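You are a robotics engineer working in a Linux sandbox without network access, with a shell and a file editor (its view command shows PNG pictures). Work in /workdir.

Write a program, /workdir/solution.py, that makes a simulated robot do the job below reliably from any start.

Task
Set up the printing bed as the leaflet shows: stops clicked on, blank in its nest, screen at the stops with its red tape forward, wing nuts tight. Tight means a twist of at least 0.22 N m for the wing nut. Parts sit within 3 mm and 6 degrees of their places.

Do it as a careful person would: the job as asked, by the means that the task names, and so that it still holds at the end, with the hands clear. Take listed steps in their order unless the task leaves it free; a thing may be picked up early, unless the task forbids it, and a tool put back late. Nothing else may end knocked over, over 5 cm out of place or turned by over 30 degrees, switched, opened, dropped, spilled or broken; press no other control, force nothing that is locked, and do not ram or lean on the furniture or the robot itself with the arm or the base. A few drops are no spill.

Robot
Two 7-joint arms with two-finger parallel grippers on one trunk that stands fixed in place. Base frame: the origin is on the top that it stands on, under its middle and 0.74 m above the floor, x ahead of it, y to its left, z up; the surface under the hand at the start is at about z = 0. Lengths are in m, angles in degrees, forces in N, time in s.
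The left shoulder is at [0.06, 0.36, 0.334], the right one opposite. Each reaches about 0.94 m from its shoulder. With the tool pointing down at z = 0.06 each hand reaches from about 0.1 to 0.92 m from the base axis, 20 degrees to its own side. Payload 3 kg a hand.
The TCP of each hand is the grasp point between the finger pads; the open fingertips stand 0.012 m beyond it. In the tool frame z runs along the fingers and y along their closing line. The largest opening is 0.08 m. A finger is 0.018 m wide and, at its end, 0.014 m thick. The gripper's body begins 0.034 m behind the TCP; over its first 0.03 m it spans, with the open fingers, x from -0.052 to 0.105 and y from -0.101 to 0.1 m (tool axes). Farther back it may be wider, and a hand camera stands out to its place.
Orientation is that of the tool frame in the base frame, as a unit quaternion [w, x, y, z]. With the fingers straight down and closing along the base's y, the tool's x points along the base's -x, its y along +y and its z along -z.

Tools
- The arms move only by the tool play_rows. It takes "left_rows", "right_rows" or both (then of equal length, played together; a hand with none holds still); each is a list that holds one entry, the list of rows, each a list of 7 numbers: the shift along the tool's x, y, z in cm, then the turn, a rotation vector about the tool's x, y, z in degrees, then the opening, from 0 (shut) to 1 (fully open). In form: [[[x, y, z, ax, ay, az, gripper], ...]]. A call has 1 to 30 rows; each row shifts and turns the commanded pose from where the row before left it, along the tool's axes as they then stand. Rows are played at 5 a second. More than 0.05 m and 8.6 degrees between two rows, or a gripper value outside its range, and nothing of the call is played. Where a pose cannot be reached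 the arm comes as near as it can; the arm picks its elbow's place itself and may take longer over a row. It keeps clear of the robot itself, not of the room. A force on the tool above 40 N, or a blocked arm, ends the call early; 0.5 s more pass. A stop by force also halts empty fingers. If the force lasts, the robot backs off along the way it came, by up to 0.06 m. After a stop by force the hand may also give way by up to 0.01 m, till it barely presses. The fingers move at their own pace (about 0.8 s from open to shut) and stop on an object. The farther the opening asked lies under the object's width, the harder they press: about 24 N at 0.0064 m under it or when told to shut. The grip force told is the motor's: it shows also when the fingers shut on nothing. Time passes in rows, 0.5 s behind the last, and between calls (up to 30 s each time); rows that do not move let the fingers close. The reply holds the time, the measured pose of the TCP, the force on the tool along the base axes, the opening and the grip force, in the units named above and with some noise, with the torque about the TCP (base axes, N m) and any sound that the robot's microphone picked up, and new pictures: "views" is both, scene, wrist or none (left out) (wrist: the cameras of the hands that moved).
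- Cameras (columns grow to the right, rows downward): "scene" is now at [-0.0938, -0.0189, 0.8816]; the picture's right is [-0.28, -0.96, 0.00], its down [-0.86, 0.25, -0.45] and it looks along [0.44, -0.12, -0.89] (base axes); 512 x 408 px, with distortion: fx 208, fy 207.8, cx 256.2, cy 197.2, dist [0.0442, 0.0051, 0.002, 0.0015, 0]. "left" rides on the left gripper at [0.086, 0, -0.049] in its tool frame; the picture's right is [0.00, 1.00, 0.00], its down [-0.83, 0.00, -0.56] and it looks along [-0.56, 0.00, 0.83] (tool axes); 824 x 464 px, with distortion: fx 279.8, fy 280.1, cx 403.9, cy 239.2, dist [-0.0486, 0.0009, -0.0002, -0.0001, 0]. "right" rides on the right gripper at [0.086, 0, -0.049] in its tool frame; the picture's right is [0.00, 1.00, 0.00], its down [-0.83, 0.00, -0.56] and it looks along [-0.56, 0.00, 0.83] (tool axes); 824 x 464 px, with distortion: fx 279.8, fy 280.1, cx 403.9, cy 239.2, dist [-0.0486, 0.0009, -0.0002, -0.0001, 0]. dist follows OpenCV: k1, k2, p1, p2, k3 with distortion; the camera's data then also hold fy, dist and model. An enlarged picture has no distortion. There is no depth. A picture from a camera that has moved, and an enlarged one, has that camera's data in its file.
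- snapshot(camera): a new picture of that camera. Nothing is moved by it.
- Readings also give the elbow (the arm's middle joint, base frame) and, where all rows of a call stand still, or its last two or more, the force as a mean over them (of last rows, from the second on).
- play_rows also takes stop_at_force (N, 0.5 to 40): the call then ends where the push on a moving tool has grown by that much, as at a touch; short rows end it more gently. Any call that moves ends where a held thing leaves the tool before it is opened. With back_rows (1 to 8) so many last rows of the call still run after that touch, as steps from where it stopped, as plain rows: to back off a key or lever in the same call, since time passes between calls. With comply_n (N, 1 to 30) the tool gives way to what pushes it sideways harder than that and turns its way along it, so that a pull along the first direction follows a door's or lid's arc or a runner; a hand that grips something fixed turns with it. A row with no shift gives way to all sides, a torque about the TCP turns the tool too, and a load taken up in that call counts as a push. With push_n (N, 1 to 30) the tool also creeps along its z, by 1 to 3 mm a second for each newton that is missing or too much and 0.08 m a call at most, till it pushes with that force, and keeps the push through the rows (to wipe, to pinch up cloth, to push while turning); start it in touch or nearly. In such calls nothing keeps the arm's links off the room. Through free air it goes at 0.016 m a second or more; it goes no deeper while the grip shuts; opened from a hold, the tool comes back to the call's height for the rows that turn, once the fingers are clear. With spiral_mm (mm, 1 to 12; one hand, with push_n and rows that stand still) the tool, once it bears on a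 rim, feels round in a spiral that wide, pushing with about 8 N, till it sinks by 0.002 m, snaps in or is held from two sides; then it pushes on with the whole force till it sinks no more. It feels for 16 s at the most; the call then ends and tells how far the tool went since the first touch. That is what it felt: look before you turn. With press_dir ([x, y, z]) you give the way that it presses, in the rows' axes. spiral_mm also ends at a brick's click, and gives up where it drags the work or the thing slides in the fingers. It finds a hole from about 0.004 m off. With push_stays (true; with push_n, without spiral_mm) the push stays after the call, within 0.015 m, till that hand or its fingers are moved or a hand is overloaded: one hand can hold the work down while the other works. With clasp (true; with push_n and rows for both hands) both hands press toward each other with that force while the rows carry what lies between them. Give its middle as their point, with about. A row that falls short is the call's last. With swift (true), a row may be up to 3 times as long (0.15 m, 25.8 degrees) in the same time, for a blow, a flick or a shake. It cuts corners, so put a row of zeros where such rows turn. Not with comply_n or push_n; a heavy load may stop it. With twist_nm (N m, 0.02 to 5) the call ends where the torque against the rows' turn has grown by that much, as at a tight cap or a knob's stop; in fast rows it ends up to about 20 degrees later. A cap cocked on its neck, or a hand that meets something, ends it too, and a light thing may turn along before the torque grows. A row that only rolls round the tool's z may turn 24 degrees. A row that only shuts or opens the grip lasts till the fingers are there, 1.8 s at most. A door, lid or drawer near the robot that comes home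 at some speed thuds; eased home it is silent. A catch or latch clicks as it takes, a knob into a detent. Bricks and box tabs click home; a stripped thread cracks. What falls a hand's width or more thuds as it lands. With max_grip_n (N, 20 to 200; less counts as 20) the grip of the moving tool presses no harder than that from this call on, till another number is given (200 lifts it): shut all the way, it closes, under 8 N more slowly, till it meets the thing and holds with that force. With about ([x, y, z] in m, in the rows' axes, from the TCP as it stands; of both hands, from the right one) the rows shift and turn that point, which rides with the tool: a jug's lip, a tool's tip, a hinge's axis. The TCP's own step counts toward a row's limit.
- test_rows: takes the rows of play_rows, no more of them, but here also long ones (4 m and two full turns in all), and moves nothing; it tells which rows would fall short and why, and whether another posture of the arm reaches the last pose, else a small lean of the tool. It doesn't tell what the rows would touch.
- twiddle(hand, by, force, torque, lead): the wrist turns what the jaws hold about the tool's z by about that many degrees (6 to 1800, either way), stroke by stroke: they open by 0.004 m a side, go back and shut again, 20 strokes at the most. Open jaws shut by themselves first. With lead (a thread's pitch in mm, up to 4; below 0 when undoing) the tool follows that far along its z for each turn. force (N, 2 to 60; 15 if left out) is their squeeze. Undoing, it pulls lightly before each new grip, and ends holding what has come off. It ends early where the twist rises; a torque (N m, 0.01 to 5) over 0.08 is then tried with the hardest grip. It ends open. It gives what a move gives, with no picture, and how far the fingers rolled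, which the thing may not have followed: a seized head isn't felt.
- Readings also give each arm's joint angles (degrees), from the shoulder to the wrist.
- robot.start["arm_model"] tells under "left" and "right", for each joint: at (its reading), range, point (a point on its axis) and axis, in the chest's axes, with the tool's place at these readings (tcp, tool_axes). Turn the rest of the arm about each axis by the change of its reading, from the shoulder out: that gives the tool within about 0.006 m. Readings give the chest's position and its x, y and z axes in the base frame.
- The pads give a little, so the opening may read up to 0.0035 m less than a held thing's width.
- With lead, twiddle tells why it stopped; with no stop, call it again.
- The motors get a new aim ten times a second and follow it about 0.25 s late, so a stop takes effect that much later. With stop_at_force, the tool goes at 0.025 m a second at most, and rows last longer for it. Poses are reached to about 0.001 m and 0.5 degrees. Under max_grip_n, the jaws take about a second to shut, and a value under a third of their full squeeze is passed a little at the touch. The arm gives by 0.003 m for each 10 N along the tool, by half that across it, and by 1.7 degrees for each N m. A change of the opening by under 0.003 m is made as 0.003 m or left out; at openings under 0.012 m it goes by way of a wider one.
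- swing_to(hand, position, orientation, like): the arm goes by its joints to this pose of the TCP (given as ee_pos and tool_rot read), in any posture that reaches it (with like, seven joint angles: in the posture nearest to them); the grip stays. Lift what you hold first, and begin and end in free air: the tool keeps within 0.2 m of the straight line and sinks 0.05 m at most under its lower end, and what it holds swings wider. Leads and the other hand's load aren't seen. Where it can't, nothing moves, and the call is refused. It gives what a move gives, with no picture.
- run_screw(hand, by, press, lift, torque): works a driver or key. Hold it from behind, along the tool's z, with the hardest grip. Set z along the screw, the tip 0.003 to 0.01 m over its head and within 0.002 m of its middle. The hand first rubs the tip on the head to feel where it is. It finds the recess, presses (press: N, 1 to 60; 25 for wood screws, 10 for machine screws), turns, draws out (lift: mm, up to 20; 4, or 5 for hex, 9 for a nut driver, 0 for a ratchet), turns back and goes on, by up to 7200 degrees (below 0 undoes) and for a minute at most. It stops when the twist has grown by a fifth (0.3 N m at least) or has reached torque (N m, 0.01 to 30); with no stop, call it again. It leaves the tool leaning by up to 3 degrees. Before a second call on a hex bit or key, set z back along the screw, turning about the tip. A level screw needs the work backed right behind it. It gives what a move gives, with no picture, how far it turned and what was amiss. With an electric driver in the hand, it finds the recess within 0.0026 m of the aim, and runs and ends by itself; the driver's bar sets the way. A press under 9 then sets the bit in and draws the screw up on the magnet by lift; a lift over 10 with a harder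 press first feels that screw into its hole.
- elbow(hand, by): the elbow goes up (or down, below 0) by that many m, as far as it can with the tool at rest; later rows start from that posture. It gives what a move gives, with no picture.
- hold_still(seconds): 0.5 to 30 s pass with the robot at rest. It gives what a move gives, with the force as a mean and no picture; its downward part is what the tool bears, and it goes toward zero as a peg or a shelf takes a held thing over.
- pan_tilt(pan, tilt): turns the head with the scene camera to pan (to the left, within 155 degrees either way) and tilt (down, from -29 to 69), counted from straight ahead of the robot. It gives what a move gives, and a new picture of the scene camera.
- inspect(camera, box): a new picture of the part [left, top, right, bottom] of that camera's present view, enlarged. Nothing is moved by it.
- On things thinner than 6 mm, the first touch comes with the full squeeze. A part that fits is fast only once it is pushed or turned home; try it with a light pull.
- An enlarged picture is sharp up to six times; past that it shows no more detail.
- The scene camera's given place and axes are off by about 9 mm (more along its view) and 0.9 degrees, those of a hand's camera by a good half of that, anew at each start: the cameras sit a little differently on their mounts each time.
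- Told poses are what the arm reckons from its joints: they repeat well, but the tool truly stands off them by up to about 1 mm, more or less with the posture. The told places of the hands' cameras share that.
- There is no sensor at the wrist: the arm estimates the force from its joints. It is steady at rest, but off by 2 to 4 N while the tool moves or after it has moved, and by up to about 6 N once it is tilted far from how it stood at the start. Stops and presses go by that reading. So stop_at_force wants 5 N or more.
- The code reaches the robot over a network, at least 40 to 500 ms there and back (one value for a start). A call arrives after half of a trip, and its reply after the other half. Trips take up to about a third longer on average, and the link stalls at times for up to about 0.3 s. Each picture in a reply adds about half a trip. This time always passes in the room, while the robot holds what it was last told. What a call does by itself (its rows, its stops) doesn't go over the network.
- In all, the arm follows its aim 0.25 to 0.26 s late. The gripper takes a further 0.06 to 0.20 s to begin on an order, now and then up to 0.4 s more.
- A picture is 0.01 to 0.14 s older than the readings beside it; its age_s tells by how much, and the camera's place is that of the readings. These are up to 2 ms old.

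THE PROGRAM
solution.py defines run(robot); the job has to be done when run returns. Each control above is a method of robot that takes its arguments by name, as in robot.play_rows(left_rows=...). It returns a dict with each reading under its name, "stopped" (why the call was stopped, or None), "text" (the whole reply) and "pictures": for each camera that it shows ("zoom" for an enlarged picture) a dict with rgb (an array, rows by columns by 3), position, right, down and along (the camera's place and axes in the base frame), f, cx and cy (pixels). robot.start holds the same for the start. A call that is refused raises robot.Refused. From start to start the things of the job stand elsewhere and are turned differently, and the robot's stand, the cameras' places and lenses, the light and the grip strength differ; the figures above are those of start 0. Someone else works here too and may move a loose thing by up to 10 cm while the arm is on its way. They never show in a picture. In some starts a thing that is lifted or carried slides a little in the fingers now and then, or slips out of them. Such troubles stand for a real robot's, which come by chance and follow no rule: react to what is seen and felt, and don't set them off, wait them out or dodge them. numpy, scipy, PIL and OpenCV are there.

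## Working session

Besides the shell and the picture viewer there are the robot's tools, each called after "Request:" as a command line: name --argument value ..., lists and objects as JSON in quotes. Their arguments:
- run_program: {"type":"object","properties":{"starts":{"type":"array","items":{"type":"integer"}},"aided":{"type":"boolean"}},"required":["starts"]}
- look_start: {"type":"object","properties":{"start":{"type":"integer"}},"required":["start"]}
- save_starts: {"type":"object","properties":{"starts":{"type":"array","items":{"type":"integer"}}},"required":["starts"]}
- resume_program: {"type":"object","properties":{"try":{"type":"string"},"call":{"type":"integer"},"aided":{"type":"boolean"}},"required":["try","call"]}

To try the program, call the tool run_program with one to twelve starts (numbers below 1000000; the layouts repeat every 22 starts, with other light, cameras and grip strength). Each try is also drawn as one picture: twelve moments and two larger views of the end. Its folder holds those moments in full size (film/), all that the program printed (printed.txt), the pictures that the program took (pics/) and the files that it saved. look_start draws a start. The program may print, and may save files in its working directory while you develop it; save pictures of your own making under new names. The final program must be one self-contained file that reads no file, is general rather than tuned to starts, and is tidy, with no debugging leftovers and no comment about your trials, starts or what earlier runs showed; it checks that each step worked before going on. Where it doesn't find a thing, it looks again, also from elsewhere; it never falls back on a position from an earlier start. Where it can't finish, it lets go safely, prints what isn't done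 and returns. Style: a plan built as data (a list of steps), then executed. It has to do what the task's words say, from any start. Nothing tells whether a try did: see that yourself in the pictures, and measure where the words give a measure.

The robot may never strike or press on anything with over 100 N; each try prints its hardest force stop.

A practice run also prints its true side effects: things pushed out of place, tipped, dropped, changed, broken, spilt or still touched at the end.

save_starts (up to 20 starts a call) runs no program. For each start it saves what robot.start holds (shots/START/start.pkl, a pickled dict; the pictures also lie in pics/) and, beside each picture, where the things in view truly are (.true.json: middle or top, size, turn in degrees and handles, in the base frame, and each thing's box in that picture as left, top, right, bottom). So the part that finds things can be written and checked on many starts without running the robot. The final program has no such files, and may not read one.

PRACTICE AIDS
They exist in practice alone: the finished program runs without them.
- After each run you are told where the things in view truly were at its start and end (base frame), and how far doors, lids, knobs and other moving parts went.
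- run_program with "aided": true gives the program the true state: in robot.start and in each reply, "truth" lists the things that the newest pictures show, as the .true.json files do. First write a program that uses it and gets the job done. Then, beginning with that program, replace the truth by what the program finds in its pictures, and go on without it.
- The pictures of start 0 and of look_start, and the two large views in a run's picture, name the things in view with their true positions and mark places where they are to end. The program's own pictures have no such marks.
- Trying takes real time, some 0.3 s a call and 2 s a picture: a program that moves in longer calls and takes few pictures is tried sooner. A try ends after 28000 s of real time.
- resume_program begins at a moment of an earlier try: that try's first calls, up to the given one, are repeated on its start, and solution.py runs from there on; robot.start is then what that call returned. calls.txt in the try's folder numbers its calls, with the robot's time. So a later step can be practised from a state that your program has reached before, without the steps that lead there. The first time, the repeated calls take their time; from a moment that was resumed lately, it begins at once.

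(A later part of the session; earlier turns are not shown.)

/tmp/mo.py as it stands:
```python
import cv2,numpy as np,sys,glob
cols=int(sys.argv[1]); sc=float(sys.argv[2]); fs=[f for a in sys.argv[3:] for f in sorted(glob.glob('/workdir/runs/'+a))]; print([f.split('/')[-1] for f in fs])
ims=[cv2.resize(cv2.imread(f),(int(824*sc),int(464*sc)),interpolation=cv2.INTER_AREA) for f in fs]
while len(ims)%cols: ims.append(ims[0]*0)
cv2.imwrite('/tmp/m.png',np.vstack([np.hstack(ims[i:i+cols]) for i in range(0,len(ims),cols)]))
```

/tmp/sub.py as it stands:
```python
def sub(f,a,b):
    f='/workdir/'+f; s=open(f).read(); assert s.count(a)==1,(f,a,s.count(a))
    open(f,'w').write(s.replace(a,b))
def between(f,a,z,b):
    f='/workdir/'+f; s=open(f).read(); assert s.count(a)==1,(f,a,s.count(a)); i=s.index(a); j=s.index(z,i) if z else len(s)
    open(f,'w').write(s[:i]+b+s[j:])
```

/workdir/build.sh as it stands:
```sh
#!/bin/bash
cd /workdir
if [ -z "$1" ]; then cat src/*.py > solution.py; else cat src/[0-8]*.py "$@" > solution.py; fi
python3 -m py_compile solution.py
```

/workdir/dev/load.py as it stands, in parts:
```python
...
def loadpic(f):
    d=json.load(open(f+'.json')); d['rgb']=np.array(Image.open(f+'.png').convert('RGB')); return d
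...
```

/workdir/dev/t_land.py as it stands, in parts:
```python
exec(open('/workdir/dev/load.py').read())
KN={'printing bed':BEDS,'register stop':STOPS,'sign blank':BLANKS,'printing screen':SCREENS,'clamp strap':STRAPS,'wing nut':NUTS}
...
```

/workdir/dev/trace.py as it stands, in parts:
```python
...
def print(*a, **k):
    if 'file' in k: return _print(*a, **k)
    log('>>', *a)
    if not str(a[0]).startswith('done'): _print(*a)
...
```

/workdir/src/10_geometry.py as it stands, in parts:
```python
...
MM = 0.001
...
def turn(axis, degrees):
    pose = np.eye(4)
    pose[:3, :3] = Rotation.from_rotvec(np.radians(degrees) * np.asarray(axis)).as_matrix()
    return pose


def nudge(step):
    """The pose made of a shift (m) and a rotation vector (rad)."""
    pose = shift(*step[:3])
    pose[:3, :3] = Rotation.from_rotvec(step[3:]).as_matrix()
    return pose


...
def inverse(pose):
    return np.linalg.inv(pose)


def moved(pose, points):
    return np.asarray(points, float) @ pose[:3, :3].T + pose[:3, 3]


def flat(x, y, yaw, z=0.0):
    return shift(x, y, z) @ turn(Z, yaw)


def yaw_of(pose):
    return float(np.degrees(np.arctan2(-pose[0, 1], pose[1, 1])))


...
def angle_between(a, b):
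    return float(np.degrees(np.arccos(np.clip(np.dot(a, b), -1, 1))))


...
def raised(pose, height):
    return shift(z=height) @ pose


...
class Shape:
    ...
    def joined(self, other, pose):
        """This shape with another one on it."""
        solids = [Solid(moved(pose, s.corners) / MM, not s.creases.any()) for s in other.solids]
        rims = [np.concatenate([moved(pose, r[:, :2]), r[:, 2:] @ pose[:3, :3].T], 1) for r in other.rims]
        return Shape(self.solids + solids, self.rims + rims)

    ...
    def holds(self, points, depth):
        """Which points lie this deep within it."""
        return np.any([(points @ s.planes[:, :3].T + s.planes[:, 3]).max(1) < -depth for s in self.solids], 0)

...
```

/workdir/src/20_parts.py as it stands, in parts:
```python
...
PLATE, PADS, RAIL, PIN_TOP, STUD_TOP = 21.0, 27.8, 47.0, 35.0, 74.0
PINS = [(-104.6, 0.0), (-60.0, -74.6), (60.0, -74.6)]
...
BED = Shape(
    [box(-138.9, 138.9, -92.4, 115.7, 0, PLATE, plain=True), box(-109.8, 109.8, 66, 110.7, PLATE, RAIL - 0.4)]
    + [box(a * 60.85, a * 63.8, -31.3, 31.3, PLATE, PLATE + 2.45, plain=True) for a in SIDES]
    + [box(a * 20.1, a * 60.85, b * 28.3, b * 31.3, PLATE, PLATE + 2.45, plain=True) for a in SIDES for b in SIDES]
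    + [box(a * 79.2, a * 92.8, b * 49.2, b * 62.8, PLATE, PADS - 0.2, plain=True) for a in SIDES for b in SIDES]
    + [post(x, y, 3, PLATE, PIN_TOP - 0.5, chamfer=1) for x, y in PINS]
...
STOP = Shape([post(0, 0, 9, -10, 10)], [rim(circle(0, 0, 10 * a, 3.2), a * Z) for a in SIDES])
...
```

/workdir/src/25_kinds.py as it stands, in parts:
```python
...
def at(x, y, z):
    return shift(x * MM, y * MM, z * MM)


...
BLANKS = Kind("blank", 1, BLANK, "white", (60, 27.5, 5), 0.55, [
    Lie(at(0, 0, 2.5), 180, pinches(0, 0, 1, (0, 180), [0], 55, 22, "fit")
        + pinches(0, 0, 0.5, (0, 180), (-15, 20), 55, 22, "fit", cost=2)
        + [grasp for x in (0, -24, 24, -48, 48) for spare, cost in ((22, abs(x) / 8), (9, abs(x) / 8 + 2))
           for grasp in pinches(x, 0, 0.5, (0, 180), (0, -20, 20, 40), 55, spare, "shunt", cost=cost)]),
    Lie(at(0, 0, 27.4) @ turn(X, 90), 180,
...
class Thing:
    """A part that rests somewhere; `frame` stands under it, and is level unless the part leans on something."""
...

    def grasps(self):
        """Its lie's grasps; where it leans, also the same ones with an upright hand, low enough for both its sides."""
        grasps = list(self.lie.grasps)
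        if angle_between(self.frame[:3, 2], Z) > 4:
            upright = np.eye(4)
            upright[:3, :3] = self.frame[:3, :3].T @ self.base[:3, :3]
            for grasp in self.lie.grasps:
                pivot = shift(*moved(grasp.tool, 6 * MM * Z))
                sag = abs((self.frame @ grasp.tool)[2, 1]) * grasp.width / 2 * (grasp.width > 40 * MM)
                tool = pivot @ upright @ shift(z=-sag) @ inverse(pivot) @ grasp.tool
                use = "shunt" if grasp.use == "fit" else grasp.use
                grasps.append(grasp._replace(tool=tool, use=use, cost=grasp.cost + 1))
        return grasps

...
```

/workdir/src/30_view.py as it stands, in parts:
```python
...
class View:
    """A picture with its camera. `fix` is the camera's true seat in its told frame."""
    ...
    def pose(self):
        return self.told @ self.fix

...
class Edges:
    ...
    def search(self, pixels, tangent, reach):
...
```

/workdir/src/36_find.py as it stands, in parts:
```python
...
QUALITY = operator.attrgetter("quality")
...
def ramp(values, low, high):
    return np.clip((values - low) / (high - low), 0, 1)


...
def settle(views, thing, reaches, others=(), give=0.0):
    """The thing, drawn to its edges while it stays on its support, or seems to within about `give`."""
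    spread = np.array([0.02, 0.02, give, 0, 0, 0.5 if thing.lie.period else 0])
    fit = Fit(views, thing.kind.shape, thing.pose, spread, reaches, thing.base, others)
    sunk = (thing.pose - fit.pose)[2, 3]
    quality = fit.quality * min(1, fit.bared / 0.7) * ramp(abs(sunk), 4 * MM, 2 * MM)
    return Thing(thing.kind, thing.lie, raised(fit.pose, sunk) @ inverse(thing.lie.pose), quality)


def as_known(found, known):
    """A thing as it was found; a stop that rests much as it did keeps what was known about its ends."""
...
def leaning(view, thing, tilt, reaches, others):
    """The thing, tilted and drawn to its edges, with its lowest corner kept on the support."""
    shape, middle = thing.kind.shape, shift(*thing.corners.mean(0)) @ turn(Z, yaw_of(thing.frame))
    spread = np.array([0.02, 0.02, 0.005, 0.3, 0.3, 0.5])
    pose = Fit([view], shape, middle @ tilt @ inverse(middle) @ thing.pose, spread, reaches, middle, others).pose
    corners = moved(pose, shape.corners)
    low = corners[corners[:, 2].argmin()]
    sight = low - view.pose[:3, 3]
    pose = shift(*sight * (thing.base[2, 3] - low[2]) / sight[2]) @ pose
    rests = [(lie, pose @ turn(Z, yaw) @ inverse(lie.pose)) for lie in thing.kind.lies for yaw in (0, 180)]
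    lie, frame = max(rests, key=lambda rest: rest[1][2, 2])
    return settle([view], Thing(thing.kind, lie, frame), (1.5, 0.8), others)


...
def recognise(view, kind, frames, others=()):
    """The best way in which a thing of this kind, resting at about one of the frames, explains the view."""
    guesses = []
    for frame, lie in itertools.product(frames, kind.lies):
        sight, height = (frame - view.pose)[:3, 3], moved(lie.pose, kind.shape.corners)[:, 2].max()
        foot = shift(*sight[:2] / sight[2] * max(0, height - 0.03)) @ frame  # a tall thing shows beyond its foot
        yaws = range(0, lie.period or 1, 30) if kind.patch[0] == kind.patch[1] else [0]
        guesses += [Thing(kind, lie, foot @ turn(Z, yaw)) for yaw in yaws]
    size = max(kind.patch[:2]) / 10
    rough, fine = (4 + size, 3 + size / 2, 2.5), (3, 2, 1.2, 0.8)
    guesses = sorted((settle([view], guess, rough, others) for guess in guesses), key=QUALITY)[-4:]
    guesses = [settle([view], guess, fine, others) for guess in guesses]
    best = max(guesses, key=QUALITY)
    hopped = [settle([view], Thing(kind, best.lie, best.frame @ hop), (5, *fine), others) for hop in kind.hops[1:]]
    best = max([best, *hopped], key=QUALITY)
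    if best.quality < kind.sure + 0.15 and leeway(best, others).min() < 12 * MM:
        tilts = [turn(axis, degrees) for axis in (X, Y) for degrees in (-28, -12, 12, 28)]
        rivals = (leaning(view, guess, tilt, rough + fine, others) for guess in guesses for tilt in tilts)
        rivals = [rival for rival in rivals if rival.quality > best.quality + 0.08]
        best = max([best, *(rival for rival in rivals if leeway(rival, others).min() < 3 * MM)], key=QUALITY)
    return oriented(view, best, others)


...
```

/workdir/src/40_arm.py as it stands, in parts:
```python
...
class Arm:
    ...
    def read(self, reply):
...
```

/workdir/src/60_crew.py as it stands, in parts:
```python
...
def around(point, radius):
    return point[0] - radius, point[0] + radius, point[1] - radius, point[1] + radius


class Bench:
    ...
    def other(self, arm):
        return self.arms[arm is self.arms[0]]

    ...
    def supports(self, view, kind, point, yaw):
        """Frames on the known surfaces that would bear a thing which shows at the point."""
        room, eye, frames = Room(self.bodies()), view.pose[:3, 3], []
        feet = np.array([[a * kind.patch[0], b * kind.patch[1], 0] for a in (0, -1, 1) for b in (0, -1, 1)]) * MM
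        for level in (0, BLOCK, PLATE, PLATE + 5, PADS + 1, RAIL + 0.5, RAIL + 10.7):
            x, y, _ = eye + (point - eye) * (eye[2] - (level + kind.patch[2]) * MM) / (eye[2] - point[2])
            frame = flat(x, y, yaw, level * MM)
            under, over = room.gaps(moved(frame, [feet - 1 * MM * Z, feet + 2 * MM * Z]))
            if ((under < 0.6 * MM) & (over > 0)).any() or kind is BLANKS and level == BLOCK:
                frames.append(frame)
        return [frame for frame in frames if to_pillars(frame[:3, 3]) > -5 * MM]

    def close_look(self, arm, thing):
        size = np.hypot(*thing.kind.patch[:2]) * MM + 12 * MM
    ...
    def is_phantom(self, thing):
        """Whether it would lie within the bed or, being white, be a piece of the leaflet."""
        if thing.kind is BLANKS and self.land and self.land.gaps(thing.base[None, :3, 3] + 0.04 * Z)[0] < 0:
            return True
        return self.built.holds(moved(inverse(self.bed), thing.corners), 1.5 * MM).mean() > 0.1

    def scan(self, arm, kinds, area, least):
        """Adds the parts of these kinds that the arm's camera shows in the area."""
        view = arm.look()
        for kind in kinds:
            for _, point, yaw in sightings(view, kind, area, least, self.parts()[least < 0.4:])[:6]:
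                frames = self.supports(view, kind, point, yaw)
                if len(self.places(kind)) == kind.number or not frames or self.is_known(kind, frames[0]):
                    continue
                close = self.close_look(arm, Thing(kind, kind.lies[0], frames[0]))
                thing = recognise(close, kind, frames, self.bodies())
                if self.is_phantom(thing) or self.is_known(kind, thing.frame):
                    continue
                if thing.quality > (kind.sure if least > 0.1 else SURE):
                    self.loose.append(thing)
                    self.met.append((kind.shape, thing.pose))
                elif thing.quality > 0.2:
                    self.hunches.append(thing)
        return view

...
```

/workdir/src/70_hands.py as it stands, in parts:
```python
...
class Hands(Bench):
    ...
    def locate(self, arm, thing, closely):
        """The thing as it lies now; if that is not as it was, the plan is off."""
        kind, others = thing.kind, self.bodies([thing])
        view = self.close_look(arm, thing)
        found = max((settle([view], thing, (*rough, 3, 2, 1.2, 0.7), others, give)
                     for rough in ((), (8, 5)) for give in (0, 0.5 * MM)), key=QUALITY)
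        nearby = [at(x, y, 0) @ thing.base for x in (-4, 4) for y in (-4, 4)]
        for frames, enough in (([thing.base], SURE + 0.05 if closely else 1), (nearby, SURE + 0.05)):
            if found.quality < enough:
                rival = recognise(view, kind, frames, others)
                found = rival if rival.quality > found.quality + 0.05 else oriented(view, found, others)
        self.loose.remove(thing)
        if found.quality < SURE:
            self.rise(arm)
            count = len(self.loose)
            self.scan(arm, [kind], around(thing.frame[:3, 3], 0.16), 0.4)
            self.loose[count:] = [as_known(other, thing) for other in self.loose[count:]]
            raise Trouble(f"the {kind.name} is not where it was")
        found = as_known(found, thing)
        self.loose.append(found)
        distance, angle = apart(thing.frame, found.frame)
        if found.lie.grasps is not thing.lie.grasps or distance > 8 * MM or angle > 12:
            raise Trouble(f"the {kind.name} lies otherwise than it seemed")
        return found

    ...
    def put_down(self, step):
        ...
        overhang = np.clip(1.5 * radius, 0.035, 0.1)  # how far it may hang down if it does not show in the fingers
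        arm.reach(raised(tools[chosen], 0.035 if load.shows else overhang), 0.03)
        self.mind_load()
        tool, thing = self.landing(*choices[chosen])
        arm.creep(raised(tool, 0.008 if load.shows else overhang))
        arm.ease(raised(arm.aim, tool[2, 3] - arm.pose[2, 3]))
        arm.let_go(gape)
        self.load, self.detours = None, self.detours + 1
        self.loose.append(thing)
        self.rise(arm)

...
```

```bash
cd /workdir && sed -n 14,60p runs/042_start91/trace.txt | cut -c1-200; ls runs/042_start91 | head -50
```

```text
[  47.5 #22]  swing right True (380.0,-360.0,600.0 y-0.0 p-20) [ -2 -23   2 100   0 123  -1] off plan 0.0
[  50.1 #23]  swing left True (394.4,-148.9,211.4 y-25.0 p-34) [49 37  4 81 13 92 25] off plan 1.0
[  54.5 #26]  swing left True (360.7,-61.3,171.6 y-95.0 p8) [ 46   7   7 138   9  29 -49] off plan 3.0
[  59.2 #29]  swing left True (304.7,-107.1,170.0 y-25.0 p8) [ 66   9  -3 136  -9  29  46] off plan 1.0
[  67.3 #32]  swing left True (361.8,-198.7,171.6 y95.0 p8) [  30   35   38  100  -27   62 -186] off plan 0.0
[  71.2 #35]  swing left True (346.9,-123.6,170.0 y145.0 p-20) [  63   12   -4  136  -27   15 -132] off plan 3.0
[  72.4 #37]  calibrate 5 0.71 [ 342.67 -129.94    0.  ] [ -0.07   0.   -89.94]
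[  72.4 #37] camera left True [ 0.92 -2.34  3.82] [-0.19  0.25 -0.33] (342.7,-129.9,0.0 y-89.9)
[  79.2 #38]  swing left True (350.0,150.1,380.0 y-20.0 p-22) [ 34 -21   0 131   5  92  12] off plan 2.0
[  80.4 #41]   recognise blank/0(282.8,164.1,12.0 y92.3) q0.90 
[  80.4 #42]   recognise strap/0(132.7,-36.2,0.0 y148.4) q0.65 [0.66, 0.0]
[  80.4 #43]   recognise strap/0(506.6,69.7,0.0 y84.2) q0.69 [0.83, 0.0]
[  80.4 #44]   recognise stop/0(441.7,106.7,0.0 y-0.0) q0.87 
[  80.4 #45]   recognise stop/0(319.7,69.7,0.0 y-0.0) q0.85 
[  80.4 #46]   recognise stop/1(352.9,-362.4,0.0 y5.0) q0.59 
[  80.4 #47]   recognise wing nut/1(226.3,-490.2,0.0 y48.4) q0.57 
[  80.4 #48]   recognise wing nut/1(296.6,-362.4,-0.0 y-94.3) q0.60 
[  96.0 #49]  swing left True (380.0,360.0,600.0 y-0.0 p-20) [ -2 -23   2 100   0 123  -1] off plan 0.0
[  97.9 #50]  swing right True (350.0,-129.9,380.0 y20.0 p-22) [ 33 -19   2 130   6  91  14] off plan 1.0
[  99.1 #53]   recognise screen/0(439.8,-421.9,0.0 y-176.8) q0.65 [-0.22, 0.32]
[ 105.7 #54]  swing right True (350.0,-429.9,380.0 y-20.0 p-22) [ -4 -32  -9 140  -1  94   9] off plan 0.0
[ 107.0 #56]
    survey
    blank/0(282.8,164.1,12.0 y92.3) q0.90
    strap/0(132.7,-36.2,0.0 y148.4) q0.65
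    strap/0(506.6,69.7,0.0 y84.2) q0.69
    stop/0(441.7,106.7,0.0 y-0.0) q0.87
    stop/0(319.7,69.7,0.0 y-0.0) q0.85
    stop/1(352.9,-362.4,0.0 y5.0) q0.59
    wing nut/1(226.3,-490.2,0.0 y48.4) q0.57
    wing nut/1(296.6,-362.4,-0.0 y-94.3) q0.60
    screen/0(439.8,-421.9,0.0 y-176.8) q0.65
[ 107.0 #56] ROOM (342.7,-129.9,0.0 y-89.9) [('ng bed', [355, -130, 37], -90, 0)]
[ 107.0 #56]  ways stop/0(441.7,106.7,0.0 y-0.0) q0.87 84 {'rfit': np.float64(0.5), 'rshunt': np.float64(6.8), 'lfit': np.float64(0.5), 'lshunt': np.float64(7.0)}
[ 107.0 #56]  ways stop/0(319.7,69.7,0.0 y-0.0) q0.85 84 {'rfit': np.float64(0.5), 'rshunt': np.float64(6.8), 'lfit': np.float64(2.1), 'lshunt': np.float64(8.6)}
[ 107.0 #56]  ways stop/1(352.9,-362.4,0.0 y5.0) q0.59 40 {}
[ 107.0 #56] TAKE left stop/0(441.7,106.7,0.0 y-0.0) q0.87 fit tool (441.7,106.7,19.5 y-120.0 p0)
[ 119.1 #57]  swing right True (380.0,-360.0,600.0 y-0.0 p-20) [ -2 -23   2 100   0 123  -1] off plan 0.0
[ 122.2 #58]  swing left True (441.7,106.7,159.5 y-120.0 p0) [ 21   2  13 146  -1  32 -86] off plan 10.0
[ 123.9 #61]   recognise stop/0(441.2,107.2,0.0 y-0.0) q0.93 
[ 123.9 #61]   located stop/0(441.2,107.3,0.0 y-0.0) q0.93 [('r stop', [320, 70, 10], 177, 0), ('r stop', [274, 49, 10], -151, 0), ('r stop', [442, 107, 10], 165, 0)]
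[ 126.9 #63]   recognise stop/1(441.3,105.3,0.0 y149.0) q0.00 
[ 126.9 #63]   recognise stop/1(433.8,100.6,0.0 y-1.8) q0.00 
[ 132.6 #66]   recognise stop/0(359.6,102.1,0.0 y-0.0) q0.78 
[ 132.6 #66] TROUBLE the stop is not where it was [('ng bed', [355, -130, 37], -90, 0), (' blank', [283, 164, 15], -88, 0), ('screen', [440, -422, 10], -177, 0), (' strap', [132, -36, 5], 149, 0), (' 
[ 132.6 #66] >> side stop: the stop is not where it was
[ 132.6 #66]  ways stop/0(319.7,69.7,0.0 y-0.0) q0.85 84 {'rfit': np.float64(0.6), 'rshunt': np.float64(6.9), 'lfit': np.float64(2.1), 'lshunt': np.float64(8.6)}
calls.txt
film
film.png
o001_rec90.jpg
o002_rec65.jpg
o003_rec69.jpg
o004_rec87.jpg
o005_rec85.jpg
o006_rec59.jpg
o007_rec57.jpg
o008_rec60.jpg
o009_rec65.jpg
o010_rec93.jpg
o011_rec0.jpg
o012_rec0.jpg
o013_rec78.jpg
o014_trouble.jpg
o015_rec90.jpg
o016_pick.jpg
o017_held.jpg
o018_rec96.jpg
o019_pick.jpg
o020_trouble.jpg
o021_rec89.jpg
o022_rec90.jpg
o023_pick.jpg
o024_held.jpg
o025_rec53.jpg
o026_trouble.jpg
o027_rec54.jpg
o028_rec35.jpg
o029_rec60.jpg
o030_trouble.jpg
o031_rec49.jpg
o032_trouble.jpg
o033_rec54.jpg
o034_rec76.jpg
o035_rec87.jpg
o036_pick.jpg
o037_held.jpg
o038_rec5.jpg
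o039_rec11.jpg
o040_rec88.jpg
o041_trouble.jpg
o042_rec87.jpg
o043_pick.jpg
o044_held.jpg
o045_placed.jpg
o046_trouble.jpg
o047_rec91.jpg
```

```bash
cd /workdir && cp -r src /tmp/src_before_043 && cat > /tmp/e1.py <<'EOF'
import sys; sys.path.insert(0,'/tmp')
from sub import sub
sub('src/36_find.py', '''    rests = [(lie, pose @ turn(Z, yaw) @ inverse(lie.pose)) for lie in thing.kind.lies for yaw in (0, 180)]
''', '''    twins = [pose @ turn(Z, yaw) @ turn(X, roll) for yaw in (0, 180) for roll in (0, 180 * (thing.kind is BLANKS))]
    rests = [(lie, twin @ inverse(lie.pose)) for lie in thing.kind.lies for twin in twins]
''')
sub('src/36_find.py', '''    best = max([best, *hopped], key=QUALITY)
''', '''    if kind is BLANKS and best.lie is not kind.lies[0]:  # one side of a flat blank looks much like a blank on edge
        flats = [Thing(kind, kind.lies[0], best.base @ at(0, y, 0)) for y in (-36, -18, 18, 36)]
        hopped += [settle([view], guess, rough + fine, others) for guess in flats]
    best = max([best, *hopped], key=QUALITY)
''')
sub('src/25_kinds.py', '''    def grasps(self):
        """Its lie's''', '''    def is_within(self, shape, pose):
        return shape.holds(moved(inverse(pose), self.corners), 1.5 * MM).mean() > 0.1

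    def grasps(self):
        """Its lie's''')
sub('src/60_crew.py', '''        return self.built.holds(moved(inverse(self.bed), thing.corners), 1.5 * MM).mean() > 0.1
''', '''        return thing.is_within(self.built, self.bed)
''')
sub('src/60_crew.py', '''        """Adds the parts of these kinds that the arm's camera shows in the area."""
''', '''        """Adds the parts of these kinds that the arm's camera shows in the area, and drops what is a piece of one."""
''')
sub('src/60_crew.py', '''                    self.loose.append(thing)
                    self.met''', '''                    self.loose = [other for other in self.loose if not other.is_within(kind.shape, thing.pose)]
                    self.loose.append(thing)
                    self.met''')
sub('src/70_hands.py', '''            count = len(self.loose)
            self.scan(arm, [kind], around(thing.frame[:3, 3], 0.16), 0.4)
            self.loose[count:] = [as_known(other, thing) for other in self.loose[count:]]
''', '''            before = list(self.loose)
            self.scan(arm, [kind], around(thing.frame[:3, 3], 0.16), 0.4)
            self.loose = [other if other in before else as_known(other, thing) for other in self.loose]
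''')
EOF
python3 /tmp/e1.py && awk 'length>120' src/*.py; diff -r /tmp/src_before_043 src; cat dev/load.py; cat dev/resume.py | head -60
```

```text
diff -r /tmp/src_before_043/25_kinds.py src/25_kinds.py
163a164,166
>     def is_within(self, shape, pose):
>         return shape.holds(moved(inverse(pose), self.corners), 1.5 * MM).mean() > 0.1
> 
diff -r /tmp/src_before_043/36_find.py src/36_find.py
129c129,130
<     rests = [(lie, pose @ turn(Z, yaw) @ inverse(lie.pose)) for lie in thing.kind.lies for yaw in (0, 180)]
---
>     twins = [pose @ turn(Z, yaw) @ turn(X, roll) for yaw in (0, 180) for roll in (0, 180 * (thing.kind is BLANKS))]
>     rests = [(lie, twin @ inverse(lie.pose)) for lie in thing.kind.lies for twin in twins]
174a176,178
>     if kind is BLANKS and best.lie is not kind.lies[0]:  # one side of a flat blank looks much like a blank on edge
>         flats = [Thing(kind, kind.lies[0], best.base @ at(0, y, 0)) for y in (-36, -18, 18, 36)]
>         hopped += [settle([view], guess, rough + fine, others) for guess in flats]
diff -r /tmp/src_before_043/60_crew.py src/60_crew.py
187c187
<         return self.built.holds(moved(inverse(self.bed), thing.corners), 1.5 * MM).mean() > 0.1
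---
>         return thing.is_within(self.built, self.bed)
190c190
<         """Adds the parts of these kinds that the arm's camera shows in the area."""
---
>         """Adds the parts of these kinds that the arm's camera shows in the area, and drops what is a piece of one."""
201a202
>                     self.loose = [other for other in self.loose if not other.is_within(kind.shape, thing.pose)]
diff -r /tmp/src_before_043/70_hands.py src/70_hands.py
158c158
<             count = len(self.loose)
---
>             before = list(self.loose)
160c160
<             self.loose[count:] = [as_known(other, thing) for other in self.loose[count:]]
---
>             self.loose = [other if other in before else as_known(other, thing) for other in self.loose]
import glob,pickle,json,time,sys
for _f in sorted(glob.glob('/workdir/src/[0-8]*.py')): exec(compile(open(_f).read(),_f,'exec'))
np.set_printoptions(precision=3,suppress=True,linewidth=200)
class Fake:
    Refused=KeyError
    def __init__(s,n): s.start=pickle.load(open(f'/workdir/shots/{n}/start.pkl','rb'))
def truth(n):
    th={}
    for c in ['scene','left','right']:
        for t in json.load(open(f'/workdir/shots/{n}/pics/000_{c}.true.json'))['things']: th[(t['name'],tuple(t['centre']))]=t
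    return list(th.values())
def surveys():
    out={}
    for f in sorted(glob.glob('/workdir/runs/01[01]_start*/survey.pkl')):
        out[int(f.split('start')[1].split('/')[0])]=pickle.load(open(f,'rb'))
    return dict(sorted(out.items()))
def things_of(S):
    th={}
    for s in S:
        T=s[3] if isinstance(s[3],list) else s[3]['things']
        for t in T: th[(t['name'],tuple(t['centre']))]=t
    return list(th.values())
from PIL import Image
def loadpic(f):
    d=json.load(open(f+'.json')); d['rgb']=np.array(Image.open(f+'.png').convert('RGB')); return d
def overlay(v,items,gain=1.3,crop=None,scale=1,dots=4):
    im=np.clip(v.rgb*gain,0,255).astype(np.uint8)[...,::-1].copy()
    if scale!=1: im=cv2.resize(im,None,fx=scale,fy=scale,interpolation=cv2.INTER_CUBIC)
    cols=[(0,255,255),(0,255,0),(255,0,255),(255,255,0),(0,0,255)]
    allu=[]
    for k,(shape,pose) in enumerate(items):
        pts,_=shape.outline(moved(inverse(pose),v.pose[:3,3]),dots/v.scale(pose[:3,3])/scale)
        u=(v.project(moved(pose,pts))+0.5)*scale-0.5; u=u[(np.abs(u)<4000).all(1)]; allu.append(u)
        for q in u: cv2.circle(im,tuple((q*16).astype(int).tolist()),9,cols[k%5],-1,cv2.LINE_AA,4)
    if crop:
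        c=np.vstack(allu).mean(0).astype(int); im=cv2.copyMakeBorder(im,crop,crop,crop,crop,cv2.BORDER_CONSTANT)
        c=np.clip(c,0,np.array(im.shape[1::-1])-2*crop); im=im[c[1]:c[1]+2*crop,c[0]:c[0]+2*crop]
    return im
def sheet(ims,cols,out='/tmp/m.png'):
    h=max(i.shape[0] for i in ims);w=max(i.shape[1] for i in ims)
    W=np.zeros((h*((len(ims)+cols-1)//cols),w*cols,3),np.uint8)
    for k,i in enumerate(ims): W[k//cols*h:k//cols*h+i.shape[0],k%cols*w:k%cols*w+i.shape[1]]=i
    cv2.imwrite(out,W)


_run2 = run
def run(robot):
    st = robot.start
    for n in ('left', 'right'):
        if n not in st['pictures']: st['pictures'][n] = robot.snapshot(camera=n)['pictures'][n]
    if 'arm_model' not in st: st['arm_model'] = _MODEL
    _run2(robot)
_MODEL = {'left': {'at': [20.83, 14.88, 4.86, 106.36, -1.48, 58.8, 26.27], 'range': [[-164.0, 164.0], [-99.0, 99.0], [-164.0, 164.0], [6.0, 174.0], [-164.0, 164.0], [-33.0, 179.0], [-209.0, 119.0]], 'point': [[0.06, 0.36, 0.0], [0.06, 0.36, 0.0], [0.1358, 0.3311, 0.3054], [0.2076, 0.2964, 0.2843], [0.5414, 0.1339, 0.1561], [0.5414, 0.1339, 0.1561], [0.6203, 0.0949, 0.0491]], 'axis': [[0.0, 0.0, -1.0], [0.3556, 0.9346, 0.0], [-0.24, 0.0913, -0.9665], [0.4309, 0.9022, -0.0218], [-0.7671, 0.3789, 0.5177], [0.443, 0.8965, 0.0003], [-0.0004, -0.0001, 1.0]], 'slides': [False, False, False, False, False, False, False], 'tcp': [0.6204, 0.0949, -0.0509], 'tool_axes': [[-1.0, 0.0004, -0.0004], [0.0004, 1.0, 0.0001], [0.0004, 0.0001, -1.0]]}, 'right': {'at': [-3.39, -36.49, 0.12, 149.79, 0.08, 66.64, -3.28], 'range': [[-164.0, 164.0], [-99.0, 99.0], [-164.0, 164.0], [6.0, 174.0], [-164.0, 164.0], [-33.0, 179.0], [-209.0, 119.0]], 'point': [[0.06, -0.36, 0.0], [0.06, -0.36, 0.0], [-0.1276, -0.3489, 0.2541], [-0.0614, -0.3526, 0.3031],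 [0.3233, -0.3748, 0.227], [0.3233, -0.3748, 0.227], [0.4113, -0.38, 0.1201]], 'axis': [[0.0, 0.0, 1.0], [0.0591, 0.9983, 0.0], [-0.5936, 0.0351, 0.804], [0.0574, 0.9984, -0.0013], [0.9169, -0.0532, -0.3955], [0.0579, 0.9983, 0.0], [0.0011, -0.0001, -1.0]], 'slides': [False, False, False, False, False, False, False], 'tcp': [0.4114, -0.38, 0.0201], 'tool_axes': [[-1.0, 0.0007, -0.0011], [0.0007, 1.0, -0.0001], [0.0011, -0.0001, -1.0]]}}
```

```bash
cd /workdir && ls runs/042_start96/pics | sed -n 1,400p | tr '\n' ' ' | cut -c1-3000; echo; sed -n 270,330p runs/042_start96/calls.txt | cut -c1-140
```

```text
000_left.json 000_left.png 000_right.json 000_right.png 000_scene.json 000_scene.png 004_left.json 004_left.png 008_right.json 008_right.png 012_right.json 012_right.png 017_right.json 017_right.png 023_right.json 023_right.png 027_right.json 027_right.png 034_left.json 034_left.png 038_left.json 038_left.png 042_left.json 042_left.png 046_left.json 046_left.png 050_left.json 050_left.png 054_left.json 054_left.png 055_zoom.json 055_zoom.png 056_zoom.json 056_zoom.png 058_zoom.json 058_zoom.png 059_zoom.json 059_zoom.png 060_zoom.json 060_zoom.png 061_zoom.json 061_zoom.png 062_zoom.json 062_zoom.png 063_zoom.json 063_zoom.png 069_right.json 069_right.png 070_zoom.json 070_zoom.png 071_zoom.json 071_zoom.png 075_right.json 075_right.png 081_zoom.json 081_zoom.png 084_zoom.json 084_zoom.png 090_zoom.json 090_zoom.png 094_zoom.json 094_zoom.png 095_left.json 095_left.png 098_zoom.json 098_zoom.png 099_left.json 099_left.png 1006_zoom.json 1006_zoom.png 1013_zoom.json 1013_zoom.png 1020_zoom.json 1020_zoom.png 1027_zoom.json 1027_zoom.png 1034_zoom.json 1034_zoom.png 1059_zoom.json 1059_zoom.png 1083_zoom.json 1083_zoom.png 1107_zoom.json 1107_zoom.png 1132_zoom.json 1132_zoom.png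 128_zoom.json 128_zoom.png 130_zoom.json 130_zoom.png 136_zoom.json 136_zoom.png 140_zoom.json 140_zoom.png 141_left.json 141_left.png 144_zoom.json 144_zoom.png 145_left.json 145_left.png 168_zoom.json 168_zoom.png 171_zoom.json 171_zoom.png 176_zoom.json 176_zoom.png 180_zoom.json 180_zoom.png 181_left.json 181_left.png 184_zoom.json 184_zoom.png 185_left.json 185_left.png 214_zoom.json 214_zoom.png 216_zoom.json 216_zoom.png 222_right.json 222_right.png 226_right.json 226_right.png 227_zoom.json 227_zoom.png 232_zoom.json 232_zoom.png 234_zoom.json 234_zoom.png 251_zoom.json 251_zoom.png 253_zoom.json 253_zoom.png 272_left.json 272_left.png 277_left.json 277_left.png 279_left.json 279_left.png 293_zoom.json 293_zoom.png 295_zoom.json 295_zoom.png 300_zoom.json 300_zoom.png 305_left.json 305_left.png 306_zoom.json 306_zoom.png 311_zoom.json 311_zoom.png 313_zoom.json 313_zoom.png 318_zoom.json 318_zoom.png 323_left.json 323_left.png 324_zoom.json 324_zoom.png 329_zoom.json 329_zoom.png 331_zoom.json 331_zoom.png 338_zoom.json 338_zoom.png 343_zoom.json 343_zoom.png 347_zoom.json 347_zoom.png 349_zoom.json 349_zoom.png 354_zoom.json 354_zoom.png 359_zoom.json 359_zoom.png 363_zoom.json 363_zoom.png 364_left.json 364_left.png 368_right.json 368_right.png 369_zoom.json 369_zoom.png 373_left.json 373_left.png 378_right.json 378_right.png 383_left.json 383_left.png 384_zoom.json 384_zoom.png 389_right.json 389_right.png 390_zoom.json 390_zoom.png 396_zoom.json 396_zoom.png 398_zoom.json 398_zoom.png 417_zoom.json 417_zoom.png 423_left.json 423_left.png 425_zoom.json 425_zoom.png 437_zoom.json 437_zoom.png 439_zoom.json 439_zoom.png 447_left.json 447_left.png 448_zoom.json 448_zoom.png 452_zoom.json 452_zoom.png 454_zoom.json 454_zoom.png 460_zoom.json 460_zoom.png 464_zoom.js

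270 452.2 s play_rows
271 452.5 s inspect
272 455.6 s play_rows
273 455.9 s inspect
274 457.6 s play_rows
275 459.3 s play_rows
276 460.9 s play_rows
277 463.0 s play_rows
278 463.3 s inspect
279 468.3 s swing_to
280 470.2 s hold_still
281 472.2 s play_rows
282 473.5 s play_rows
283 473.8 s snapshot
284 474.4 s inspect
285 481.1 s swing_to
286 481.5 s test_rows
287 483.1 s play_rows
288 483.4 s inspect
289 486.6 s play_rows
290 486.9 s inspect
291 488.7 s play_rows
292 490.5 s play_rows
293 493.3 s play_rows
294 495.7 s swing_to
295 496.0 s test_rows
296 497.2 s play_rows
297 497.6 s inspect
298 501.3 s swing_to
299 501.6 s test_rows
300 502.9 s play_rows
301 503.3 s inspect
302 507.8 s swing_to
303 508.1 s test_rows
304 509.3 s play_rows
305 509.6 s inspect
306 512.6 s play_rows
307 512.9 s inspect
308 516.6 s play_rows
309 521.6 s swing_to
310 521.9 s test_rows
311 523.1 s play_rows
312 523.5 s inspect
313 528.4 s swing_to
314 528.7 s test_rows
315 529.9 s play_rows
316 530.2 s inspect
317 533.4 s swing_to
318 533.7 s test_rows
319 535.0 s play_rows
320 535.3 s inspect
321 538.2 s snapshot
322 541.7 s swing_to
323 543.7 s swing_to
324 545.0 s hold_still
325 545.4 s snapshot
326 546.4 s inspect
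327 549.1 s swing_to
328 551.1 s swing_to
329 552.4 s hold_still
330 552.8 s snapshot
```

```bash
cd /workdir && grep -n "camera \|  bed q" runs/042_start96/trace.txt | head -12 | cut -c1-160; sed -n 181,192p runs/042_start96/trace.txt | cut -c1-120; cat > /tmp/t1.py <<'EOF'
exec(open('/workdir/dev/load.py').read())
import re
tr=open('/workdir/runs/042_start96/trace.txt').read()
m=re.search(r'camera left True \[(.*?)\] \[(.*?)\]',tr)
fix=nudge(np.r_[np.array(m.group(1).split(),float)*MM,np.radians(np.array(m.group(2).split(),float))])
bed=flat(0.3062,-0.1061,-169.1)
built=BED
for p in PINS: built=built.joined(STOP,at(*p,PLATE+10))
for name,frame in (('306',flat(0.3072,-0.0718,2.6,0.021)),('306',flat(0.3079,-0.0978,2.6,0.021)),('311',flat(0.3072,-0.0718,20.7,0.021)),('318',flat(0.3077,-0.0711,2.7,0.021)),('324',flat(0.2797,-0.0749,2.7,0.021)),('329',flat(0.3033,-0.0692,2.6,0.021)),('338',flat(0.304,-0.069,2.7,0.021))):
    v=View(loadpic(f'/workdir/runs/042_start96/pics/{name}_zoom'),fix)
    t0=time.time(); t=recognise(v,BLANKS,[frame],[(built,bed)])
    print(name,BLANKS.lies.index(t.lie) if False else [l is t.lie for l in BLANKS.lies],(t.pose[:3,3]/MM).round(1),round(yaw_of(t.frame),1),round(t.quality,2),round(angle_between(t.frame[:3,2],Z)),round(time.time()-t0,1))
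EOF
python3 /tmp/t1.py
```

```text
12:[  42.6 #20] camera right True [-0.92  5.2   9.67] [ 0.08 -0.37 -0.  ] (305.4,-105.1,0.0 y-169.2)
21:[  80.1 #37] camera left True [-2.   -2.71 -3.49] [-0.35 -0.34  0.45] (306.3,-106.1,0.0 y-169.2)
62:[ 155.4 #74]   bed q0.76 b0.99 (306.6,-105.0,0.3 y-169.1) [-0.51 -1.1   0.27] [0.07 0.05 0.1 ]
64:[ 158.5 #77]   bed q0.73 b0.95 (306.4,-104.6,0.3 y-169.2) [ 0.13 -0.35  0.25] [ 0.13  0.05 -0.1 ]
82:[ 213.7 #115]   bed q0.77 b0.98 (305.8,-106.1,-0.3 y-169.3) [ 0.79  1.29 -0.3 ] [ 0.08 -0.15 -0.08]
84:[ 216.9 #118]   bed q0.71 b0.93 (306.1,-105.9,-0.4 y-169.3) [-0.27 -0.11 -0.36] [ 0.19 -0.11 -0.04]
104:[ 265.6 #151]   bed q0.75 b0.97 (306.1,-106.4,-0.3 y-169.2) [ 0.07  0.5  -0.31] [ 0.15 -0.11  0.06]
106:[ 268.6 #154]   bed q0.69 b0.96 (306.2,-106.3,-0.2 y-169.1) [-0.08 -0.14 -0.24] [0.15 0.04 0.17]
288:[ 679.5 #418]   bed q0.71 b0.54 (306.5,-106.1,-0.4 y-169.2) [-0.36 -0.07 -0.37] [ 0.12  0.13 -0.13]
290:[ 682.4 #421]   bed q0.77 b0.61 (306.2,-106.1,-0.4 y-169.0) [ 0.29 -0.05 -0.35] [0.31 0.09 0.19]
292:[ 692.3 #430]   bed q0.73 b0.84 (306.3,-106.1,-0.4 y-169.1) [-0.06 -0.04 -0.35] [ 0.31  0.03 -0.07]
324:[ 771.9 #478]   bed q0.88 b0.32 (306.1,-106.3,-0.5 y-169.1) [ 0.17  0.22 -0.51] [ 0.09 -0.04 -0.02]
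[ 473.5 #284] RETRIEVED False blank/1(307.2,-71.8,25.8 y20.7) q0.68 lean83 [(' blank', [309, -98, 27], 3, 0)]
[ 473.5 #284]  ways blank/1(307.2,-71.8,25.8 y20.7) q0.68 lean83 36 {'rright': np.float64(7.5), 'lright': np.float64(6.5
[ 473.5 #284] TAKE left blank/1(307.2,-71.8,25.8 y20.7) q0.68 lean83 right tool (310.9,-117.3,37.0 y-159.3 p-25)
[ 481.1 #285]  swing left True (297.3,-122.5,177.0 y-159.3 p-25) [ 58  13  12 128 -39  47 -61] off plan 3.0
[ 483.1 #288]   recognise blank/0(300.4,-43.8,25.4 y2.7) q0.55 lean6 
[ 483.1 #288]   located blank/1(307.4,-71.6,25.8 y20.8) q0.81 lean83 [(' blank', [309, -98, 27], 3, 0)]
[ 486.6 #290]   located blank/1(307.7,-71.1,25.8 y21.1) q0.74 lean83 [(' blank', [309, -98, 27], 3, 0)]
[ 490.5 #292]   stopped play_rows stopped in row 3 (left hand): the force on the tool changed by as much as was asked; t
[ 490.5 #292] TROUBLE the fingers met something on the way to the blank [('ng bed', [308, -117, 37], -169, 0), (' blank'
[ 490.5 #292] >> blank: the fingers met something on the way to the blank
[ 490.5 #292]  ways blank/1(307.7,-71.1,25.8 y21.1) q0.74 lean83 36 {'rright': np.float64(7.4), 'lright': np.float64(6.8
[ 490.5 #292] TAKE left blank/1(307.7,-71.1,25.8 y21.1) q0.74 lean83 right tool (307.8,-114.9,36.8 y-158.9 p20)
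306 [False, True] [354.6 -33.8  48.4] -25.5 0.41 0 0.1
306 [True, False] [307.9 -97.8  23.5] 2.6 0.0 0 0.0
311 [False, True] [324.6  23.3  48.4] -48.7 0.24 0 0.4
318 [True, False] [303.9 -83.6  23.5] -38.8 0.12 0 0.5
324 [True, False] [ 242.6 -102.3   23.5] 2.6 0.27 0 0.8
329 [True, False] [309.  -98.5  23.5] 2.7 0.53 0 0.9
338 [True, False] [306.1 -43.9  23.5] 2.7 0.54 0 1.0
```

```bash
cd /workdir && cat runs/042_start96/pics/306_zoom.json | cut -c1-600; for n in 305_left 306_zoom 311_zoom 313_zoom 318_zoom 323_left 324_zoom 329_zoom 331_zoom 338_zoom 343_zoom 347_zoom 349_zoom 354_zoom 359_zoom 363_zoom; do python3 -c "
import json;d=json.load(open('runs/042_start96/pics/$n.json'));print('$n',d['position'],round(d['f']))"; done
```

```text
{"position": [0.4582, 0.0512, 0.2203], "right": [0.8096, -0.5871, 0.0012], "down": [-0.4917, -0.6771, 0.5475], "along": [-0.3206, -0.4438, -0.8368], "f": 544.9, "cx": 356.6, "cy": 450.1, "age_s": 0.05}
305_left [0.4582, 0.0512, 0.2204] 280
306_zoom [0.4582, 0.0512, 0.2203] 545
311_zoom [0.5006, 0.0842, 0.1979] 540
313_zoom [0.4982, 0.077, 0.0994] 380
318_zoom [0.5071, 0.0804, 0.2] 332
323_left [0.2282, -0.111, 0.2181] 280
324_zoom [0.2281, -0.1111, 0.218] 588
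329_zoom [0.3506, -0.1024, 0.2576] 622
331_zoom [0.3645, -0.0973, 0.1577] 362
338_zoom [0.4091, -0.0761, 0.1936] 555
343_zoom [0.3694, -0.076, 0.2572] 574
347_zoom [0.3859, -0.0695, 0.2613] 585
349_zoom [0.3894, -0.0662, 0.1579] 380
354_zoom [0.2357, -0.0692, 0.2769] 605
359_zoom [0.1955, -0.0749, 0.2582] 579
363_zoom [0.2401, -0.0729, 0.2576] 582
```

```bash
cd /workdir && sed -i "s|^for name,frame in .*|for name,frame in (('324',flat(0.3079,-0.0978,2.6,0.021)),('324',flat(0.3072,-0.0718,2.6,0.021)),('329',flat(0.3072,-0.0718,20.7,0.021)),('338',flat(0.3077,-0.0711,21,0.021)),('343',flat(0.2797,-0.0749,2.7,0.021)),('347',flat(0.3033,-0.0692,2.6,0.021)),('349',flat(0.3036,-0.0692,2.7,0.021)),('354',flat(0.304,-0.069,2.7,0.021)),('359',flat(0.2814,-0.069,2.7,0.021))):|" /tmp/t1.py && python3 /tmp/t1.py && python3 /tmp/mo.py 3 0.5 '042_start96/pics/323_left.png' '042_start96/pics/324_zoom.png' '042_start96/pics/338_zoom.png'
```

```text
324 [True, False] [309.1 -99.3  23.5] 2.6 0.43 0 0.9
324 [True, False] [294.5 -50.2  58.3] 2.1 0.52 32 1.0
329 [True, False] [309.  -98.5  23.5] 2.7 0.53 0 1.0
338 [False, True] [278.8 -76.   49.1] 2.7 0.51 2 1.0
343 [False, True] [239.5 -72.   48.4] 2.3 0.26 0 0.9
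347 [True, False] [308.5 -98.9  23.5] 2.7 0.6 0 1.1
349 [True, False] [308.  -98.7  23.5] 2.8 0.61 0 1.0
354 [False, True] [281.4 -69.4  48.4] 2.7 0.44 0 0.9
359 [False, True] [330.3 -67.9  48.4] 2.7 0.53 0 1.0
['323_left.png', '324_zoom.png', '338_zoom.png']
```

View /tmp/m.png

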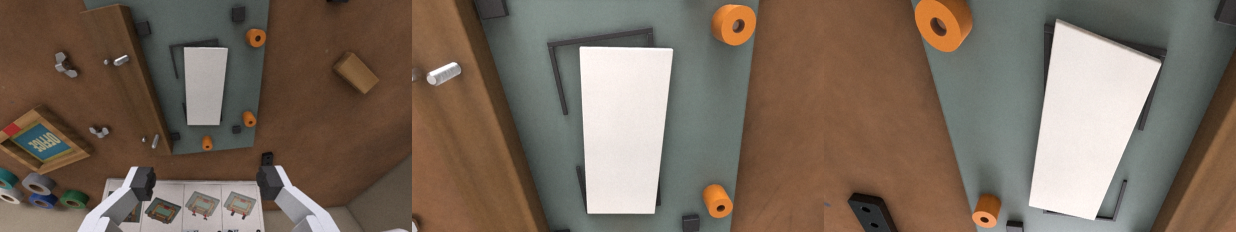

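```bash
cd /workdir && grep -l "blank/1" runs/*/trace.txt; grep -h "blank/1" runs/040_start66/trace.txt | cut -c1-170 | head -20; grep -h "recognise blank/1" runs/041*/trace.txt runs/042*/trace.txt | cut -c1-120 | head -30
```

```text
runs/040_start66/trace.txt
runs/041_start83/trace.txt
runs/042_start96/trace.txt
[ 538.6 #50]   recognise blank/1(429.9,310.7,-0.0 y-0.0) q0.76 
    blank/1(429.9,310.7,-0.0 y-0.0) q0.76
[ 548.5 #53]  ways blank/1(429.9,310.7,-0.0 y-0.0) q0.76 18 {'rright': np.float64(2.3), 'lright': np.float64(3.6)}
[ 548.5 #53] TAKE right blank/1(429.9,310.7,-0.0 y-0.0) q0.76 right tool (429.9,310.7,48.0 y-0.0 p0)
[ 561.2 #58]   recognise blank/1(429.5,310.1,-0.0 y-0.2) q0.86 
[ 561.2 #58]   located blank/1(429.5,310.1,-0.0 y-0.2) q0.86 [(' blank', [429, 310, 28], 0, 90)]
[ 564.1 #60]   located blank/1(429.3,310.2,-0.0 y-0.1) q0.89 [(' blank', [429, 310, 28], 0, 90)]
[ 349.6 #219]   recognise blank/1(352.5,-120.5,23.5 y-163.0) q0.84 lean87 
[ 473.5 #284]   recognise blank/1(307.2,-71.8,25.8 y20.7) q0.68 lean83 
[ 497.2 #297]   recognise blank/1(279.7,-74.9,22.9 y2.7) q0.52 lean3 
[ 502.9 #301]   recognise blank/1(223.2,-72.6,21.0 y2.1) q0.24 
[ 502.9 #301]   recognise blank/1(303.3,-69.2,22.6 y2.6) q0.51 lean2 
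[ 509.3 #305]   recognise blank/1(303.6,-69.2,21.0 y2.7) q0.49 
[ 512.6 #307]   recognise blank/1(304.1,-69.0,29.1 y2.7) q0.46 lean8 
[ 523.1 #312]   recognise blank/1(281.4,-69.4,21.0 y2.7) q0.44 
[ 523.1 #312]   recognise blank/1(284.1,-69.2,21.0 y2.7) q0.43 
[ 529.9 #316]   recognise blank/1(326.4,-68.1,21.0 y2.7) q0.51 
[ 535.0 #320]   recognise blank/1(365.4,-65.9,21.0 y2.8) q0.34 
[ 535.0 #320]   recognise blank/1(362.4,-66.0,21.0 y2.8) q0.35 
[ 545.0 #326]   recognise blank/1(587.8,-189.2,12.0 y89.9) q0.47 
```

```bash
cd /workdir && cat > /tmp/e2.py <<'EOF'
import sys; sys.path.insert(0,'/tmp')
from sub import sub
sub('src/36_find.py', '''    if kind is BLANKS and best.lie is not kind.lies[0]:  # one side of a flat blank looks much like a blank on edge
        flats = [Thing(kind, kind.lies[0], best.base @ at(0, y, 0)) for y in (-36, -18, 18, 36)]
        hopped += [settle([view], guess, rough + fine, others) for guess in flats]
''', '')
sub('src/36_find.py', '''ramp(abs(sunk), 4 * MM, 2 * MM)
''', '''ramp(abs(sunk), 4 * MM, 2 * MM)
    if thing.lie is BLANKS.lies[1]:
        quality **= 2  # one side of a flat blank looks much like a blank on edge
''')
EOF
python3 /tmp/e2.py && python3 /tmp/t1.py && sed -n 100,112p src/36_find.py
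```

```text
324 [True, False] [309.1 -99.3  23.5] 2.6 0.43 0 1.0
324 [True, False] [294.5 -50.2  58.3] 2.1 0.52 32 0.9
329 [True, False] [302.2 -44.9  35.4] 2.5 0.49 11 1.1
338 [True, False] [306.8 -98.8  23.7] 2.7 0.46 0 1.0
343 [False, True] [239.5 -72.   48.4] 2.3 0.07 0 0.8
347 [False, True] [303.5 -69.2  48.4] 2.7 0.25 0 0.8
349 [True, False] [302.1 -44.1  23.5] 2.8 0.38 0 0.8
354 [False, True] [281.4 -69.4  48.4] 2.7 0.2 0 0.7
359 [True, False] [ 274.7 -100.4   24.3] 2.7 0.37 1 1.0
def settle(views, thing, reaches, others=(), give=0.0):
    """The thing, drawn to its edges while it stays on its support, or seems to within about `give`."""
    spread = np.array([0.02, 0.02, give, 0, 0, 0.5 if thing.lie.period else 0])
    fit = Fit(views, thing.kind.shape, thing.pose, spread, reaches, thing.base, others)
    sunk = (thing.pose - fit.pose)[2, 3]
    quality = fit.quality * min(1, fit.bared / 0.7) * ramp(abs(sunk), 4 * MM, 2 * MM)
    if thing.lie is BLANKS.lies[1]:
        quality **= 2  # one side of a flat blank looks much like a blank on edge
    return Thing(thing.kind, thing.lie, raised(fit.pose, sunk) @ inverse(thing.lie.pose), quality)


def as_known(found, known):
    """A thing as it was found; a stop that rests much as it did keeps what was known about its ends."""
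```

```bash
cd /workdir && cat > /tmp/e3.py <<'EOF'
import sys; sys.path.insert(0,'/tmp')
from sub import sub
sub('src/60_crew.py', '''                frames.append(frame)
        return [frame''', '''                frames.append(frame)
                if kind is BLANKS and level == PLATE:
                    frames.append(raised(frame, 3.3 * MM))  # across the nest's walls
        return [frame''')
EOF
python3 /tmp/e3.py && sed -i 's|t=recognise(v,BLANKS,\[frame\]|t=recognise(v,BLANKS,[flat(0.305,-0.094,5,0.021),flat(0.305,-0.094,5,0.0243)]|' /tmp/t1.py && python3 /tmp/t1.py
```

```text
324 [True, False] [308.1 -99.1  26.8] 2.7 0.82 0 0.4
324 [True, False] [308.1 -99.1  26.8] 2.7 0.82 0 0.3
329 [True, False] [308.9 -98.9  26.8] 2.7 0.97 0 0.3
338 [True, False] [309.  -98.8  26.8] 2.7 0.93 0 0.4
343 [True, False] [308.6 -99.1  26.8] 2.7 0.99 0 0.3
347 [True, False] [308.8 -98.9  26.8] 2.7 0.9 0 0.4
349 [True, False] [308.7 -98.5  26.8] 2.7 0.85 0 0.3
354 [True, False] [308.2 -98.6  26.8] 2.7 0.95 0 0.4
359 [True, False] [308.3 -98.8  26.8] 2.7 0.84 0 0.4
```

```bash
cd /workdir && ./build.sh && awk 'length>120' solution.py; python3 -m pyflakes solution.py 2>&1 | head; grep -n -i "truth\|open(\|pickle\|imwrite\|debug" solution.py; wc solution.py
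```

```text
python3.13: No module named pyflakes
  2106  13182 105091 solution.py
```

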